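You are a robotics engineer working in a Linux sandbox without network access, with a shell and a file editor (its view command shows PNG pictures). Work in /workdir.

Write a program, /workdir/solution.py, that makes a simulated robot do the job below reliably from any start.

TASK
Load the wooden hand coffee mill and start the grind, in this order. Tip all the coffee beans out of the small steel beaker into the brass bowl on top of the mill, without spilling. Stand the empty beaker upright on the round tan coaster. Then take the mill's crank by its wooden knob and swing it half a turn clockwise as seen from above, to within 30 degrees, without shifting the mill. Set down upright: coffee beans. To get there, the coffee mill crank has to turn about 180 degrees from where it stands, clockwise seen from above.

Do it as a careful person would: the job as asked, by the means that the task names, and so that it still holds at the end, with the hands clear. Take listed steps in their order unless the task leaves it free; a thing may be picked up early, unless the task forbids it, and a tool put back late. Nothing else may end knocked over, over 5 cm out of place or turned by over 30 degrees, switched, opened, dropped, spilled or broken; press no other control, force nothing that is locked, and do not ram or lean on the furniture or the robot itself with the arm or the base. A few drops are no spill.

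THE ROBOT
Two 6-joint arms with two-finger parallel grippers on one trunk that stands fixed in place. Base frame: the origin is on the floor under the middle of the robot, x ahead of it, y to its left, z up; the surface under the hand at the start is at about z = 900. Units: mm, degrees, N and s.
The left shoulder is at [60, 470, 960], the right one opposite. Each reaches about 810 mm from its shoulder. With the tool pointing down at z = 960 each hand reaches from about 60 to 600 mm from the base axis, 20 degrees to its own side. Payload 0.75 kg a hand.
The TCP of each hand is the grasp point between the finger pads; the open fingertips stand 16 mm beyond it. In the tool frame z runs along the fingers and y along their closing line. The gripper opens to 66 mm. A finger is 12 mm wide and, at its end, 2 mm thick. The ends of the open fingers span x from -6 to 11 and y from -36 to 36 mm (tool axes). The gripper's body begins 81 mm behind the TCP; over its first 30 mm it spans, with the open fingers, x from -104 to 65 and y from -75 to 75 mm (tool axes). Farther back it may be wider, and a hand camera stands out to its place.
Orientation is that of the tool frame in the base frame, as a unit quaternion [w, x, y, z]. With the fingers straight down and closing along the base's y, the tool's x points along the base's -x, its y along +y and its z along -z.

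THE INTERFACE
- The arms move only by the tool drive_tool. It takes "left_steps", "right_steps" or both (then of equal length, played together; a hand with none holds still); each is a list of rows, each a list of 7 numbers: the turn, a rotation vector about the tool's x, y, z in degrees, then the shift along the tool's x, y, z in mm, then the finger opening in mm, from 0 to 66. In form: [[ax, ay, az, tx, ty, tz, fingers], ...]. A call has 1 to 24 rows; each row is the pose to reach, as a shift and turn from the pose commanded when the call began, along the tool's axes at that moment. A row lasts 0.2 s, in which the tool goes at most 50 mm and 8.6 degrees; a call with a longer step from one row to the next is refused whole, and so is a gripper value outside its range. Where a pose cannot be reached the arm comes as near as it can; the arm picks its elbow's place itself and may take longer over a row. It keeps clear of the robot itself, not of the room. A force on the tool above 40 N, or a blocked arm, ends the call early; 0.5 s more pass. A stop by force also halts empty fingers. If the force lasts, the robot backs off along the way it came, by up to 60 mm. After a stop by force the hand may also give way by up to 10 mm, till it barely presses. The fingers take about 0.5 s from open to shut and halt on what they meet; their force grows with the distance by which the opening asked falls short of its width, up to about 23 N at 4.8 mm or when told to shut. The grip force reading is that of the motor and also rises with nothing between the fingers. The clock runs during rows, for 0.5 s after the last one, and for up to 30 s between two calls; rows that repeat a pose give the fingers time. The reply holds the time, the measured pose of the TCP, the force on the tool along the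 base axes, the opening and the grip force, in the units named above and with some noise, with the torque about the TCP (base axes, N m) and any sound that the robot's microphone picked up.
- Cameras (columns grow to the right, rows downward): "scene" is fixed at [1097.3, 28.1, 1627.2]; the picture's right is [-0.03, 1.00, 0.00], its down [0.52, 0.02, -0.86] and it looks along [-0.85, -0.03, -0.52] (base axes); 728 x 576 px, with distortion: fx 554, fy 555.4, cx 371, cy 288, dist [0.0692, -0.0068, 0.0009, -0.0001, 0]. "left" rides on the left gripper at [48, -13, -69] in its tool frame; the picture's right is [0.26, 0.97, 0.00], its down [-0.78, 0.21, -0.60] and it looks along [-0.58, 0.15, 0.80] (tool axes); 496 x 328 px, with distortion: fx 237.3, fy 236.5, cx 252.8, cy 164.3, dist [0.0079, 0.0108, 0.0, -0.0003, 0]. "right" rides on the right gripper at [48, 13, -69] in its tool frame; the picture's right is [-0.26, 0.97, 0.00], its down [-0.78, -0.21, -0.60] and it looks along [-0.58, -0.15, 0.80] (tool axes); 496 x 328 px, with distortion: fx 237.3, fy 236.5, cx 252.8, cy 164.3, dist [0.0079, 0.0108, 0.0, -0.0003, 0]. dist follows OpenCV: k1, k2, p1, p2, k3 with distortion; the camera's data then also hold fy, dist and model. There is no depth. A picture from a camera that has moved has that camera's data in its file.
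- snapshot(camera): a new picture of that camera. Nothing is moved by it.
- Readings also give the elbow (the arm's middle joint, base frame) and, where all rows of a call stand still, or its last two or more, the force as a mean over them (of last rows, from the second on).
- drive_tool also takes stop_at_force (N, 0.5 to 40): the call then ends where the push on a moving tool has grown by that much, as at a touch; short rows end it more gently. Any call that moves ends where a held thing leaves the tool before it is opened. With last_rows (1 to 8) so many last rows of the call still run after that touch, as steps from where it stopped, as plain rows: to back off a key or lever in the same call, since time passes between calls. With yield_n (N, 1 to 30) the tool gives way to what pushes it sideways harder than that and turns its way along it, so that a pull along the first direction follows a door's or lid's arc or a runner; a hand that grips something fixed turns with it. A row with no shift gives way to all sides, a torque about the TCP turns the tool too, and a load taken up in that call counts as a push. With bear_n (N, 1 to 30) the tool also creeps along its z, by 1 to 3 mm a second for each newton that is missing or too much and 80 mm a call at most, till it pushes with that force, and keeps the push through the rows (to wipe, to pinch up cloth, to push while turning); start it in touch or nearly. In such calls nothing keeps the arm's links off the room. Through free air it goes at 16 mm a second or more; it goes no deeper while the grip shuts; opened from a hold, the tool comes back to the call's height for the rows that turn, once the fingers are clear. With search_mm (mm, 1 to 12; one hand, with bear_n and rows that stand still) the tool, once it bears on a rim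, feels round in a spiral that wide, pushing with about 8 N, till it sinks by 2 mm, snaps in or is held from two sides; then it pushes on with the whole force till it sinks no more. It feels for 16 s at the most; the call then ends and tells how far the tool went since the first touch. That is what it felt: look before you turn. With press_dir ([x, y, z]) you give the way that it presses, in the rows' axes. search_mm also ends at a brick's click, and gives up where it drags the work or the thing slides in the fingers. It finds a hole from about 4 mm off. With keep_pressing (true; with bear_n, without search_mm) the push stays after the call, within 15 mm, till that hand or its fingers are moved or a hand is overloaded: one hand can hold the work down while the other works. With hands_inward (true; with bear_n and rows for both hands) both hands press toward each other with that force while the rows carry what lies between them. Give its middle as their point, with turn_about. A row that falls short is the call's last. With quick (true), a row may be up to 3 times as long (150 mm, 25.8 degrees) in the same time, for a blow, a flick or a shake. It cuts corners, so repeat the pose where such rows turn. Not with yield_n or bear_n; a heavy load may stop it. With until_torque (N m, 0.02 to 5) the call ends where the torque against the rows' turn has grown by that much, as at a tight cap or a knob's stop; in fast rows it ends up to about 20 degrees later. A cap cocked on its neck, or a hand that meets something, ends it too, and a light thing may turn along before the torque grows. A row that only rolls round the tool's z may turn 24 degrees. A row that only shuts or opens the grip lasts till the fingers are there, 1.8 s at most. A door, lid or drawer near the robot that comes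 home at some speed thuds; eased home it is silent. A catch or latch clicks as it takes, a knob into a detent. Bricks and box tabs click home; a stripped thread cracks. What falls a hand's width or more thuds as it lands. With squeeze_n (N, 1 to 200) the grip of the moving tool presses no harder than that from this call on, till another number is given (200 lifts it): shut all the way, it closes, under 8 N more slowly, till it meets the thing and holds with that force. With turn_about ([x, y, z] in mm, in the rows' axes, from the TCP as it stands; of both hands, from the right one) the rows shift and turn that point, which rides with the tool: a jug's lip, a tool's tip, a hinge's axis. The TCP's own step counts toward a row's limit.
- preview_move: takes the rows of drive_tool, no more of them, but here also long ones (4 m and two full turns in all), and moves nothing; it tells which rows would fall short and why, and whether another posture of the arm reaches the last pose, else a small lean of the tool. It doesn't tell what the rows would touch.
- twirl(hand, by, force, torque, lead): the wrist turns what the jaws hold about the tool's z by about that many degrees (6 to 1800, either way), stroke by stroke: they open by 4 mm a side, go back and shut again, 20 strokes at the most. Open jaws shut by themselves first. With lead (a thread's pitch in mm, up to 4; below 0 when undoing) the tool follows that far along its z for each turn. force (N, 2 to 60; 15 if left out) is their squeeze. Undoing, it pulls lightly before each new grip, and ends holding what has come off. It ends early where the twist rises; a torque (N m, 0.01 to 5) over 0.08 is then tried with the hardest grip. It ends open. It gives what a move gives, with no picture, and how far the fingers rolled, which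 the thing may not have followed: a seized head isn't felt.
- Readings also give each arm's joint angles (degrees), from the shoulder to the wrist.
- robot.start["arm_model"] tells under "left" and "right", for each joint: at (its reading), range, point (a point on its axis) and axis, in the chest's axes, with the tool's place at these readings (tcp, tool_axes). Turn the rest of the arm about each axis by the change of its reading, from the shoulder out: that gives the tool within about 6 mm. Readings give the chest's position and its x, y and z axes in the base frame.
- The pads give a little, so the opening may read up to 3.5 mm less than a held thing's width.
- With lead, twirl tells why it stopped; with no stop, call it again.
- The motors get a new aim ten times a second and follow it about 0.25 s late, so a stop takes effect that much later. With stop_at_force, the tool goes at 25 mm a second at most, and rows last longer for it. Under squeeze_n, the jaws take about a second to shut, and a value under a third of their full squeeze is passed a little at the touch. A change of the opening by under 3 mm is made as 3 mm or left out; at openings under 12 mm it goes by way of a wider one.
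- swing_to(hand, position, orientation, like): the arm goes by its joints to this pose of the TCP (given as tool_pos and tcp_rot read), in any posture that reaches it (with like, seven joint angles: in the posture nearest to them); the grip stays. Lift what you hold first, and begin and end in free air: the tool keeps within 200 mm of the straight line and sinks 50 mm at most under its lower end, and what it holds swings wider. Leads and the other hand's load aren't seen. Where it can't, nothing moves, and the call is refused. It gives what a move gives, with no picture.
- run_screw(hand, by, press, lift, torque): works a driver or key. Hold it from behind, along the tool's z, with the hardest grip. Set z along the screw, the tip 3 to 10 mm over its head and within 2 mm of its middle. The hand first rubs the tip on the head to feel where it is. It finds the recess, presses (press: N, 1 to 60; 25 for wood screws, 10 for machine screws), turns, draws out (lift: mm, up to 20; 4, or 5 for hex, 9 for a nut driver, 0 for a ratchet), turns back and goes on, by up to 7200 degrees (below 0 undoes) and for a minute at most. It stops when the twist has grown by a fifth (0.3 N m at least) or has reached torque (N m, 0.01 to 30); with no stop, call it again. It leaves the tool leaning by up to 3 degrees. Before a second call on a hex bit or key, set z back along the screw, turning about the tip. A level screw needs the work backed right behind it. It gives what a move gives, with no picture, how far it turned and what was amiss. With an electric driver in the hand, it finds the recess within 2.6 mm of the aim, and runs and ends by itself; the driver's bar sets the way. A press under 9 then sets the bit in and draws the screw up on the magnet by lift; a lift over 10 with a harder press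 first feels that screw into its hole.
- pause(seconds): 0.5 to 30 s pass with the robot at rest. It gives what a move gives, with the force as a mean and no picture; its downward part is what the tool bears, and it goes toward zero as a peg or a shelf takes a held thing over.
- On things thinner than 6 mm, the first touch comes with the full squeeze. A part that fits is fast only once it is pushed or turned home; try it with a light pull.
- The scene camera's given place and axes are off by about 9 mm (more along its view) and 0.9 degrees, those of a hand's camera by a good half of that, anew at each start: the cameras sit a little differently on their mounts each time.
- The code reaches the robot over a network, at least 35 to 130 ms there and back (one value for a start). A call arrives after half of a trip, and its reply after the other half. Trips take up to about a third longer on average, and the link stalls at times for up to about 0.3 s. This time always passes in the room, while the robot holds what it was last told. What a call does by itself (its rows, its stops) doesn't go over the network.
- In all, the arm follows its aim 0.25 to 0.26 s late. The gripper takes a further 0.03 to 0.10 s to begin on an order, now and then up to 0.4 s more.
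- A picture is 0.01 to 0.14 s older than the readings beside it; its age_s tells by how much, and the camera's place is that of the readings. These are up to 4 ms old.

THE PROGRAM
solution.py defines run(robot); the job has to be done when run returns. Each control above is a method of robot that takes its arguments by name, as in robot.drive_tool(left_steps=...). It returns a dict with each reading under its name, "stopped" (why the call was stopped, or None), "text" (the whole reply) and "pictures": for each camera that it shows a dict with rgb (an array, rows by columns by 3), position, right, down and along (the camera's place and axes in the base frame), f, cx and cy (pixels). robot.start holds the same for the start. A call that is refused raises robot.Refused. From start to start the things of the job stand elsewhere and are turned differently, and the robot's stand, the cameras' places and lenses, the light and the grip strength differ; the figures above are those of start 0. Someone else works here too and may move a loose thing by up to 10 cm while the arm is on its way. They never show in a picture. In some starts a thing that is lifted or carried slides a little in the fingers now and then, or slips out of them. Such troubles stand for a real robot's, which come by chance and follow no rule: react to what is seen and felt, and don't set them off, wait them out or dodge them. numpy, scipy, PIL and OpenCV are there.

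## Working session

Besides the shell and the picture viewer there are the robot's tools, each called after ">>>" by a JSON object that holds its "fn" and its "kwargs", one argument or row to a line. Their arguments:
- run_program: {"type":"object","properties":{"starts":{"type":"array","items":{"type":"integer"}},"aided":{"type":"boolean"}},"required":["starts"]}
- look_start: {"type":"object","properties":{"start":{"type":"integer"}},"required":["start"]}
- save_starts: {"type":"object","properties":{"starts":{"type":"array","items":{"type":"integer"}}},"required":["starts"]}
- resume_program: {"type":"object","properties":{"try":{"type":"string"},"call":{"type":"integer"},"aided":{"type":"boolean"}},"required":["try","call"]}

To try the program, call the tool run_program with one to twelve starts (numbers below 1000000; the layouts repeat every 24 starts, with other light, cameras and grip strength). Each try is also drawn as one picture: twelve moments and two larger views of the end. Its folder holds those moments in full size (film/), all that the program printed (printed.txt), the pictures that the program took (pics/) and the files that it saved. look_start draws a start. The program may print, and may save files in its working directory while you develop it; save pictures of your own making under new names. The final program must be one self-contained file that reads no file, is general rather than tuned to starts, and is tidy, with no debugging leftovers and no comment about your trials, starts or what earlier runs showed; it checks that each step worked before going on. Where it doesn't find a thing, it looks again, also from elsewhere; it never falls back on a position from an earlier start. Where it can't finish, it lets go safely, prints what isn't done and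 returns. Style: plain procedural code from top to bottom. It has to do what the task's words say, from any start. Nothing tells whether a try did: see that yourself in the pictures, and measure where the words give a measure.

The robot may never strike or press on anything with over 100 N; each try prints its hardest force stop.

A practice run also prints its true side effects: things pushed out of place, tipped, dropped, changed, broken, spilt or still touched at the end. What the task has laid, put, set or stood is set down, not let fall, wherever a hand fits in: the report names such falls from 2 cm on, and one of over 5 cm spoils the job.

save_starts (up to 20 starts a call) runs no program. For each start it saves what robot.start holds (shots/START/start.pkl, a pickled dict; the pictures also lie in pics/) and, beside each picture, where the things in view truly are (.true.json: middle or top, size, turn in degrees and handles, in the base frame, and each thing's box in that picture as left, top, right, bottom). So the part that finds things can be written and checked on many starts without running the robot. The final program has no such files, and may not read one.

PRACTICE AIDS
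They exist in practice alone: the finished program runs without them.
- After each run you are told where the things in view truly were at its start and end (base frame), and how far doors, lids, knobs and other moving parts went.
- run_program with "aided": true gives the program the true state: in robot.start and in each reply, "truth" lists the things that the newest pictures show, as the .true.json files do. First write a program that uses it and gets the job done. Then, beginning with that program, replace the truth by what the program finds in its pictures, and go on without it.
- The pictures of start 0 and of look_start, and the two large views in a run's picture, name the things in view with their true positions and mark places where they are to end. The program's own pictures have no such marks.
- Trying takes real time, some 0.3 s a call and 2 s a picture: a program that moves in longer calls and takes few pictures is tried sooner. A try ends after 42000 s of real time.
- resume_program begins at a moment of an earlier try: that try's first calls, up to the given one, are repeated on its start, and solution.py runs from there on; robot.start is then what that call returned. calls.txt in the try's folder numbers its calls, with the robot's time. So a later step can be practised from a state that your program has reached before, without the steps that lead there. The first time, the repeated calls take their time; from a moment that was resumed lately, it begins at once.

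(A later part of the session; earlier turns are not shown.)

View /tmp/a.png

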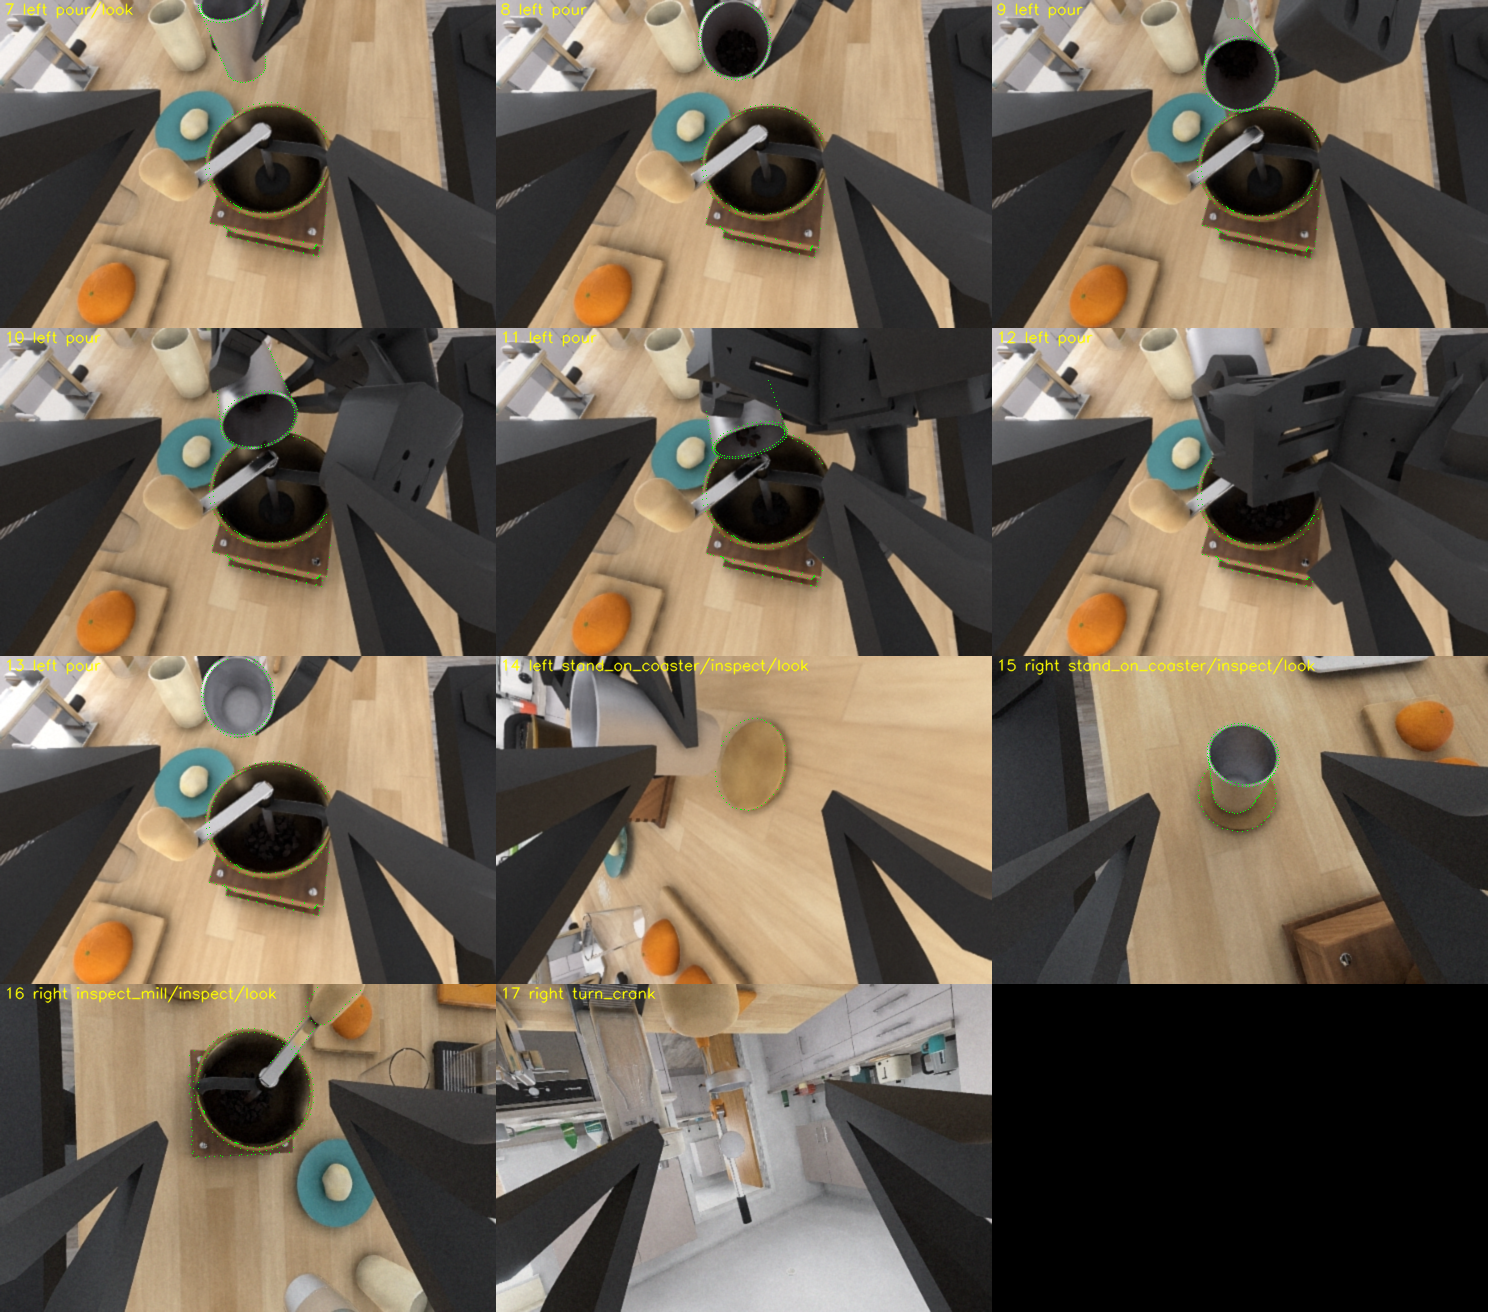

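```bash
cd /workdir && ls && wc -l src/* dev/* && cat build.sh kin.sh && cat src/a_head.py
```

```text
__pycache__
build.sh
dev
kin.sh
lib.py
pics
runs
shots
solution.py
src
start0
   294 src/a_head.py
   168 src/b_motion.py
   387 src/c_vision.py
   121 src/d_look.py
   260 src/e_job.py
    49 dev/base.py
    27 dev/e1.py
    29 dev/e2.py
    17 dev/e3.py
    31 dev/kin.py
    60 dev/kinsim.py
    29 dev/off.py
    19 dev/show.py
    10 dev/t1.py
    17 dev/t10.py
    21 dev/t11.py
    26 dev/t12.py
    14 dev/t13.py
    19 dev/t14.py
    23 dev/t15.py
    16 dev/t2.py
    63 dev/t3.py
    28 dev/t4.py
    33 dev/t5.py
    12 dev/t6.py
    17 dev/t7.py
    15 dev/t8.py
    23 dev/t9.py
   155 dev/vis0.py
    18 dev/x_play.py
    63 dev/z_log.py
  2064 total
#!/bin/bash
# ./build.sh            -> the plain program;  ./build.sh dev [extra.py] -> with logging
cd /workdir
if [ "$1" = dev ]; then cat src/*.py $2 dev/z_log.py > solution.py; else cat src/*.py > solution.py; fi
python -m py_compile solution.py && wc -l solution.py
cd /workdir; (python dev/kinsim.py 0 12 $@ > /tmp/k1 2>&1 & python dev/kinsim.py 12 24 $@ > /tmp/k2 2>&1; wait); cat /tmp/k1 /tmp/k2 | cut -c1-330
"""Load the hand coffee mill and start the grind.

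The beaker, the mill and the coaster are found by fitting their outlines to the pictures. One Kalman
filter holds their places together with the errors of the joints and the cameras, so every picture
also calibrates the robot. Units: mm, degrees, N and s; rotations are 3 x 3 matrices.
"""
from types import SimpleNamespace

import cv2
import numpy as np
from scipy.spatial.transform import Rotation

HANDS = ("left", "right")
OTHER = {"left": "right", "right": "left"}
X, Y, Z = np.eye(3)
TABLE = 900.0

# The arms.
SHOULDER = {"left": np.array([60.0, 470.0, 960.0]), "right": np.array([60.0, -470.0, 960.0])}
UPPER_ARM = np.array([59.55, 0.0, 300.0])
FOREARM, HAND_LENGTH, OPEN = 300.0, 199.7, 66.0
JOINT_SIGN = {"left": np.array([-1, 1, 1, -1, 1, -1]), "right": np.ones(6)}
JOINT_LOW = np.array([-120, -75, 20, -150, -98, -170])
JOINT_HIGH = np.array([120, 66, 164, 150, 120, 170])
FINGER_BALLS = [(4, 2, 11, 6), (3, 5, 0, 9), (2, 9, -15, 13), (0, 14, -33, 18), (0, 19, -55, 24)]
BODY_BALLS = [(8, -54, -98, 25), (8, -18, -98, 25), (8, 18, -98, 25), (8, 54, -98, 25), (48, -12, -77, 17),
              (48, 12, -77, 17), (36, 0, -100, 27), (-79, -8, -113, 26), (-79, 8, -113, 26), (-48, 0, -118, 24),
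              (0, 0, -135, 38), (0, 0, -170, 38), (0, 0, -205, 42)]

# The things, each with its origin in the middle of its foot. A solid is (kind, r0, z0, r1, z1, x): a square
# box or a cone from radius r0 at z0 to r1 at z1, x off the axis. A cone names its sharp ends, if it has any.
CUP_HEIGHT, CUP_RIM, CUP_FOOT = 85.0, 31.0, 26.0
BOWL_TOP, BOWL_RIM = 160.8, 56.3
CRANK_LENGTH, CRANK_TOP, KNOB_RADIUS, KNOB_TOP = 70.0, 199.5, 11.8, 244.0
COASTER_RADIUS, COASTER_HEIGHT = 47.0, 7.0
SOLIDS = {
    "mill": [("box", 64.7, 0, 64.7, 9.7, 0), ("box", 57.7, 9.7, 57.7, 85.3, 0), ("box", 61.8, 85.3, 61.8, 95.7, 0),
             ("cone", 27.2, 100.8, 50.8, 124.2, 0), ("cone", 50.8, 124.2, 53.8, 158, 0)],
    "crank": [("cone foot top", KNOB_RADIUS, 203, KNOB_RADIUS, KNOB_TOP - 2, CRANK_LENGTH)],
    "cup": [("cone foot", CUP_FOOT, 0, CUP_RIM - 0.2, CUP_HEIGHT - 1, 0)],
    "coaster": [("cone foot top", COASTER_RADIUS, 0, COASTER_RADIUS, COASTER_HEIGHT, 0)],
}
RIMS = {"mill": (BOWL_RIM, BOWL_TOP, 1.65), "cup": (CUP_RIM - 0.8, CUP_HEIGHT - 0.6, 0.8)}

# The filter's state, with each part's standard deviation before the first picture.
PRIOR = {
    "left joints": [1.0, 0.6, 0.7, 2.2, 1.8, 4.0], "right joints": [1.0, 0.6, 0.7, 2.2, 1.8, 4.0],
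    "left lens": [0.4] * 3, "right lens": [0.4] * 3, "scene lens": [0.7] * 3 + [10.0] * 3,
    "mill": [30.0, 30.0, 10.0], "bridge": [0.0], "crank": [10.0], "cup": [30.0, 30.0, 1.0], "coaster": [30.0, 30.0],
    "grasp": [2.0] * 6,
}
ENDS = np.cumsum([len(sigma) for sigma in PRIOR.values()])
AT = {name: slice(end - len(PRIOR[name]), end) for name, end in zip(PRIOR, ENDS)}
JOINT_DRIFT = np.array([0.08, 0.08, 0.08, 0.3, 0.3, 0.4])
GOOD_FIT = {"mill": 0.45, "crank": 0.5, "cup": 0.58, "coaster": 0.55}
WORK_AREA = np.array([220.0, -540.0]), np.array([660.0, 440.0])
MIDDLE = {"mill": 130.0, "cup": 55.0, "coaster": 0.0}

# The pour: by the beaker's tilt, how far its lip is from the mill's axis and how high over the bowl's rim.
POUR_TILT = [0, 30, 50, 65, 80, 95, 130]
POUR_RADIUS = [110, 85, 55, 38, 33, 32, 35]
POUR_HEIGHT = [50, 42, 34, 25, 15, 10, 9]
GRIP_HEIGHT, GRIP_WIDTH, KNOB_GRIP = 47.0, 55.0, 226.0


class Stuck(Exception):
    """A step cannot be done."""


# ---------------------------------------------------------------- geometry

def unit(v):
    return v / np.maximum(np.linalg.norm(v, axis=-1, keepdims=True), 1e-9)


def turn(vector):
    """The rotation matrices of rotation vectors in degrees."""
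    vector = np.asarray(vector, float)
    return Rotation.from_rotvec(np.radians(vector).reshape(-1, 3)).as_matrix().reshape(vector.shape + (3,))


def about(axis, angle):
    return turn(np.asarray(angle, float)[..., None] * axis)


def turn_vector(rot):
    return np.degrees(Rotation.from_matrix(rot.reshape(-1, 3, 3)).as_rotvec()).reshape(rot.shape[:-1])


def inverse(rot):
    return np.swapaxes(rot, -1, -2)


def apply(rot, v):
    return (rot @ np.asarray(v, float)[..., None])[..., 0]


def wrap(angle):
    return (angle + 180) % 360 - 180


def azimuth(v):
    return np.degrees(np.arctan2(v[..., 1], v[..., 0]))


def toward(angle):
    """Level unit vectors at these azimuths."""
    a = np.radians(angle)
    return np.stack([np.cos(a), np.sin(a), 0 * a], -1)


def pointing(heading, pitch, roll=0.0):
    """The tool's rotation with its fingers along a heading, pitched down and rolled."""
    return about(Z, heading) @ about(Y, 90 + np.asarray(pitch)) @ about(Z, roll)


def grid(*axes):
    """All combinations of the given values, as one flat array for each axis."""
    return [a.ravel().astype(float) for a in np.meshgrid(*axes, indexing="ij")]


# ---------------------------------------------------------------- the arms' kinematics

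def forward(hand, q):
    """TCP, tool rotation, elbow and wrist for joint angles of shape (..., 6)."""
    q = np.moveaxis(np.asarray(q, float), -1, 0)
    upper = about(Z, q[0]) @ about(Y, q[1])
    fore = upper @ about(Y, q[2] - 90)
    rot = fore @ about(X, q[3]) @ about(Y, q[4]) @ about(X, q[5]) @ about(Y, 90)
    elbow = SHOULDER[hand] + upper @ UPPER_ARM
    wrist = elbow + fore[..., 0] * FOREARM
    return wrist + rot[..., 2] * HAND_LENGTH, rot, elbow, wrist


def joints_for(hand, pos, rot):
    """Joint angles for tool poses, with the forearm rolled by 90 degrees at most; NaN out of reach."""
    wrist = pos - rot[..., 2] * HAND_LENGTH - SHOULDER[hand]
    span, upper = np.linalg.norm(wrist, axis=-1), np.linalg.norm(UPPER_ARM)
    rise = np.degrees(np.arcsin(wrist[..., 2] / span))
    at_shoulder, at_wrist = (np.degrees(np.arccos(np.clip((a * a + span ** 2 - b * b) / (2 * a * span), -1, 1)))
                             for a, b in ((upper, FOREARM), (FOREARM, upper)))
    waist = azimuth(wrist)
    shoulder = np.degrees(np.arctan2(UPPER_ARM[2], UPPER_ARM[0])) - rise - at_shoulder
    elbow = 90 - rise + at_wrist - shoulder
    rest = inverse(about(Z, waist) @ about(Y, shoulder + elbow - 90)) @ rot @ about(Y, -90)
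    side = np.where(rest[..., 2, 0] > 0, -1, 1)
    bend = side * np.degrees(np.arccos(np.clip(rest[..., 0, 0], -1, 1)))
    twist = np.degrees(np.arctan2(side * rest[..., 1, 0], -side * rest[..., 2, 0] + 1e-7))
    rest = inverse(about(X, twist) @ about(Y, bend)) @ rest
    roll = np.degrees(np.arctan2(rest[..., 2, 1], rest[..., 1, 1]))
    q = np.stack([waist, shoulder, elbow, twist, bend, roll], -1)
    return np.where((span < upper + FOREARM - 12)[..., None], q, np.nan)


def nearest_wrist(q, like):
    """Of the two wrist postures that give the same pose, the one nearer to `like`."""
    flipped = np.concatenate([q[..., :3], wrap(q[..., 3:4] + 180), -q[..., 4:5], wrap(q[..., 5:] + 180)], -1)
    nearer = np.abs(flipped - like).sum(-1) < np.abs(q - like).sum(-1)
    return np.where(nearer[..., None], flipped, q)


def joint_path(hand, pos, rot, like=None):
    """Continuous joint angles along tool paths of shape (..., steps); NaN where they leave the joints' range."""
    q = joints_for(hand, pos, rot)
    for k in range(q.shape[-2]):
        like = q[..., k, :] = q[..., k, :] if like is None else nearest_wrist(q[..., k, :], like)
    return np.where(((q >= JOINT_LOW) & (q <= JOINT_HIGH)).all(-1, keepdims=True), q, np.nan)


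def read_joints(reply, hand):
    return np.delete(np.array(reply[f"{hand}_joint angles"], float), 2) * JOINT_SIGN[hand]


def read_pose(reply, hand):
    quaternion = np.roll(np.array(reply[f"{hand}_tcp_rot"], float), -1)
    return np.array(reply[f"{hand}_tool_pos"], float), Rotation.from_quat(quaternion).as_matrix()


def tool_pose(w, hand, x=None):
    """Where the tool truly is: its reading, corrected by the joints' errors."""
    x = w.x if x is None else x
    q = read_joints(w.reply, hand)
    pos, rot = read_pose(w.reply, hand)
    (read_pos, true_pos), (read_rot, true_rot), _, _ = forward(hand, [q, q + x[AT[f"{hand} joints"]]])
    return pos + true_pos - read_pos, true_rot @ read_rot.T @ rot


def true_joints(w, hand):
    return read_joints(w.reply, hand) + w.x[AT[f"{hand} joints"]]


def cup_in_tool(w, x=None):
    """The held beaker's foot and rotation in the tool's frame."""
    error = (w.x if x is None else x)[AT["grasp"]]
    pos, rot = w.grasp
    return turn(error[:3]) @ pos + error[3:], turn(error[:3]) @ rot


def thing_pose(w, name, x=None):
    """A thing's foot and rotation in the base frame."""
    x = w.x if x is None else x
    if name == "cup" and w.holder:
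        pos, rot = tool_pose(w, w.holder, x)
        foot, lean = cup_in_tool(w, x)
        return pos + rot @ foot, rot @ lean
    if name == "cup":
        return x[AT["cup"]] + TABLE * Z, np.eye(3)
    if name == "coaster":
        return np.r_[x[AT["coaster"]], TABLE], np.eye(3)
    return np.r_[x[AT["mill"]][:2], TABLE], about(Z, x[AT[name]][-1])


# ---------------------------------------------------------------- clearance

def arm_balls(hand, q, width):
    """Centres and radii of balls that cover the gripper and the forearm."""
    fingers = [(x, side * (y + width / 2), z, r) for x, y, z, r in FINGER_BALLS for side in (-1, 1)]
    local = np.array(fingers + BODY_BALLS, float)
    pos, rot, elbow, wrist = forward(hand, q)
    share = np.linspace(0.2, 1, 5)[:, None]
    forearm = wrist[..., None, :] + share * (elbow - wrist)[..., None, :]
    centres = np.concatenate([pos[..., None, :] + local[:, :3] @ inverse(rot), forearm], -2)
    return centres, np.r_[local[:, 3], np.full(5, 36.0)]


def cup_points():
    height, angle = grid(np.linspace(0, CUP_HEIGHT, 5), np.arange(0, 360, 24))
    radius = CUP_FOOT + (CUP_RIM - CUP_FOOT) * height / CUP_HEIGHT
    return toward(angle) * radius[:, None] + height[:, None] * Z


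def to_post(points, foot, radius, height):
    side = np.hypot(points[..., 0] - foot[0], points[..., 1] - foot[1]) - radius
    above = points[..., 2] - foot[2] - height
    return np.hypot(np.maximum(side, 0), np.maximum(above, 0)) + np.minimum(np.maximum(side, above), 0)


def to_rod(points, a, b, radius):
    along = np.clip(((points - a) * (b - a)).sum(-1) / ((b - a) ** 2).sum(-1), 0, 1)
    return np.linalg.norm(points - a - along[..., None] * (b - a), axis=-1) - radius


def to_things(w, points, skip=()):
    """Distance from points to the table, the things on it, and the clutter that may stand beyond them."""
    gaps = [np.full(points.shape[:-1], 300.0)]
    if "table" not in skip:
        gaps.append(points[..., 2] - TABLE)
    if "mill" in w.known:
        foot, rot = thing_pose(w, "mill")
        corner = np.abs((points - foot) @ rot) - [65, 65, 97]
        gaps.append(np.linalg.norm(np.maximum(corner, 0), axis=-1) + np.minimum(corner.max(-1), 0))
        gaps.append(to_post(points, foot, BOWL_RIM + 2, BOWL_TOP + 2))
        gaps.append(to_post(points, foot, 8, CRANK_TOP + 1))
        if "crank" in w.known:
            bridge = foot + 176 * Z
            gaps.append(to_rod(points, bridge, bridge + 48 * toward(w.x[AT["mill"]][2] + w.x[AT["bridge"]][0]), 8))
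            if "crank" not in skip:
                knob = foot + CRANK_LENGTH * toward(w.x[AT["crank"]][0])
                gaps.append(to_rod(points, foot + 196 * Z, knob + 196 * Z, 7))
                gaps.append(to_rod(points, knob + 205 * Z, knob + (KNOB_TOP - 8) * Z, KNOB_RADIUS + 1))
        else:
            gaps.append(to_post(points, foot, CRANK_LENGTH + KNOB_RADIUS, KNOB_TOP))
    if "cup" in w.known and not w.holder and "cup" not in skip:
        gaps.append(to_post(points, thing_pose(w, "cup")[0], CUP_RIM, CUP_HEIGHT))
    if "unseen" not in skip:
        # Until a thing is found it may be anywhere; beyond the work there may be jugs and taller appliances.
        for name, height in (("mill", KNOB_TOP), ("cup", CUP_HEIGHT)):
            if name not in w.known:
                gaps.append(np.maximum(points[..., 2] - TABLE - height, 230 - points[..., 0]))
        for beyond, height in ((660, 180), (760, 500)):
            gaps.append(np.maximum(points[..., 2] - TABLE - height, beyond - points[..., 0]))
    return np.min(gaps, 0)


def clearance(w, hand, q, skip=(), width=OPEN):
    """The least distance of an arm and its load from everything else; negative where q is NaN."""
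    valid = ~np.isnan(q).any(-1)
    gap = np.full(valid.shape, -100.0)
    if not valid.any():
        return gap
    q = q[valid]
    centres, radii = arm_balls(hand, q, width)
    gaps = [to_things(w, centres, skip) - radii]
    others, sizes = arm_balls(OTHER[hand], true_joints(w, OTHER[hand]), OPEN)
    for centre, size in zip(others[8::2], sizes[8::2]):
        gaps.append(np.linalg.norm(centres - centre, axis=-1) - radii - size - 25)
    gaps.append(to_post(centres, SHOULDER[hand], 70, 60)[:, :-5] - radii[:-5])
    if w.holder == hand:
        foot, lean = cup_in_tool(w)
        pos, rot, _, _ = forward(hand, q)
        gaps.append(to_things(w, pos[:, None] + (foot + cup_points() @ lean.T) @ inverse(rot), skip))
    gap[valid] = np.concatenate(gaps, -1).min(-1)
    return gap
```

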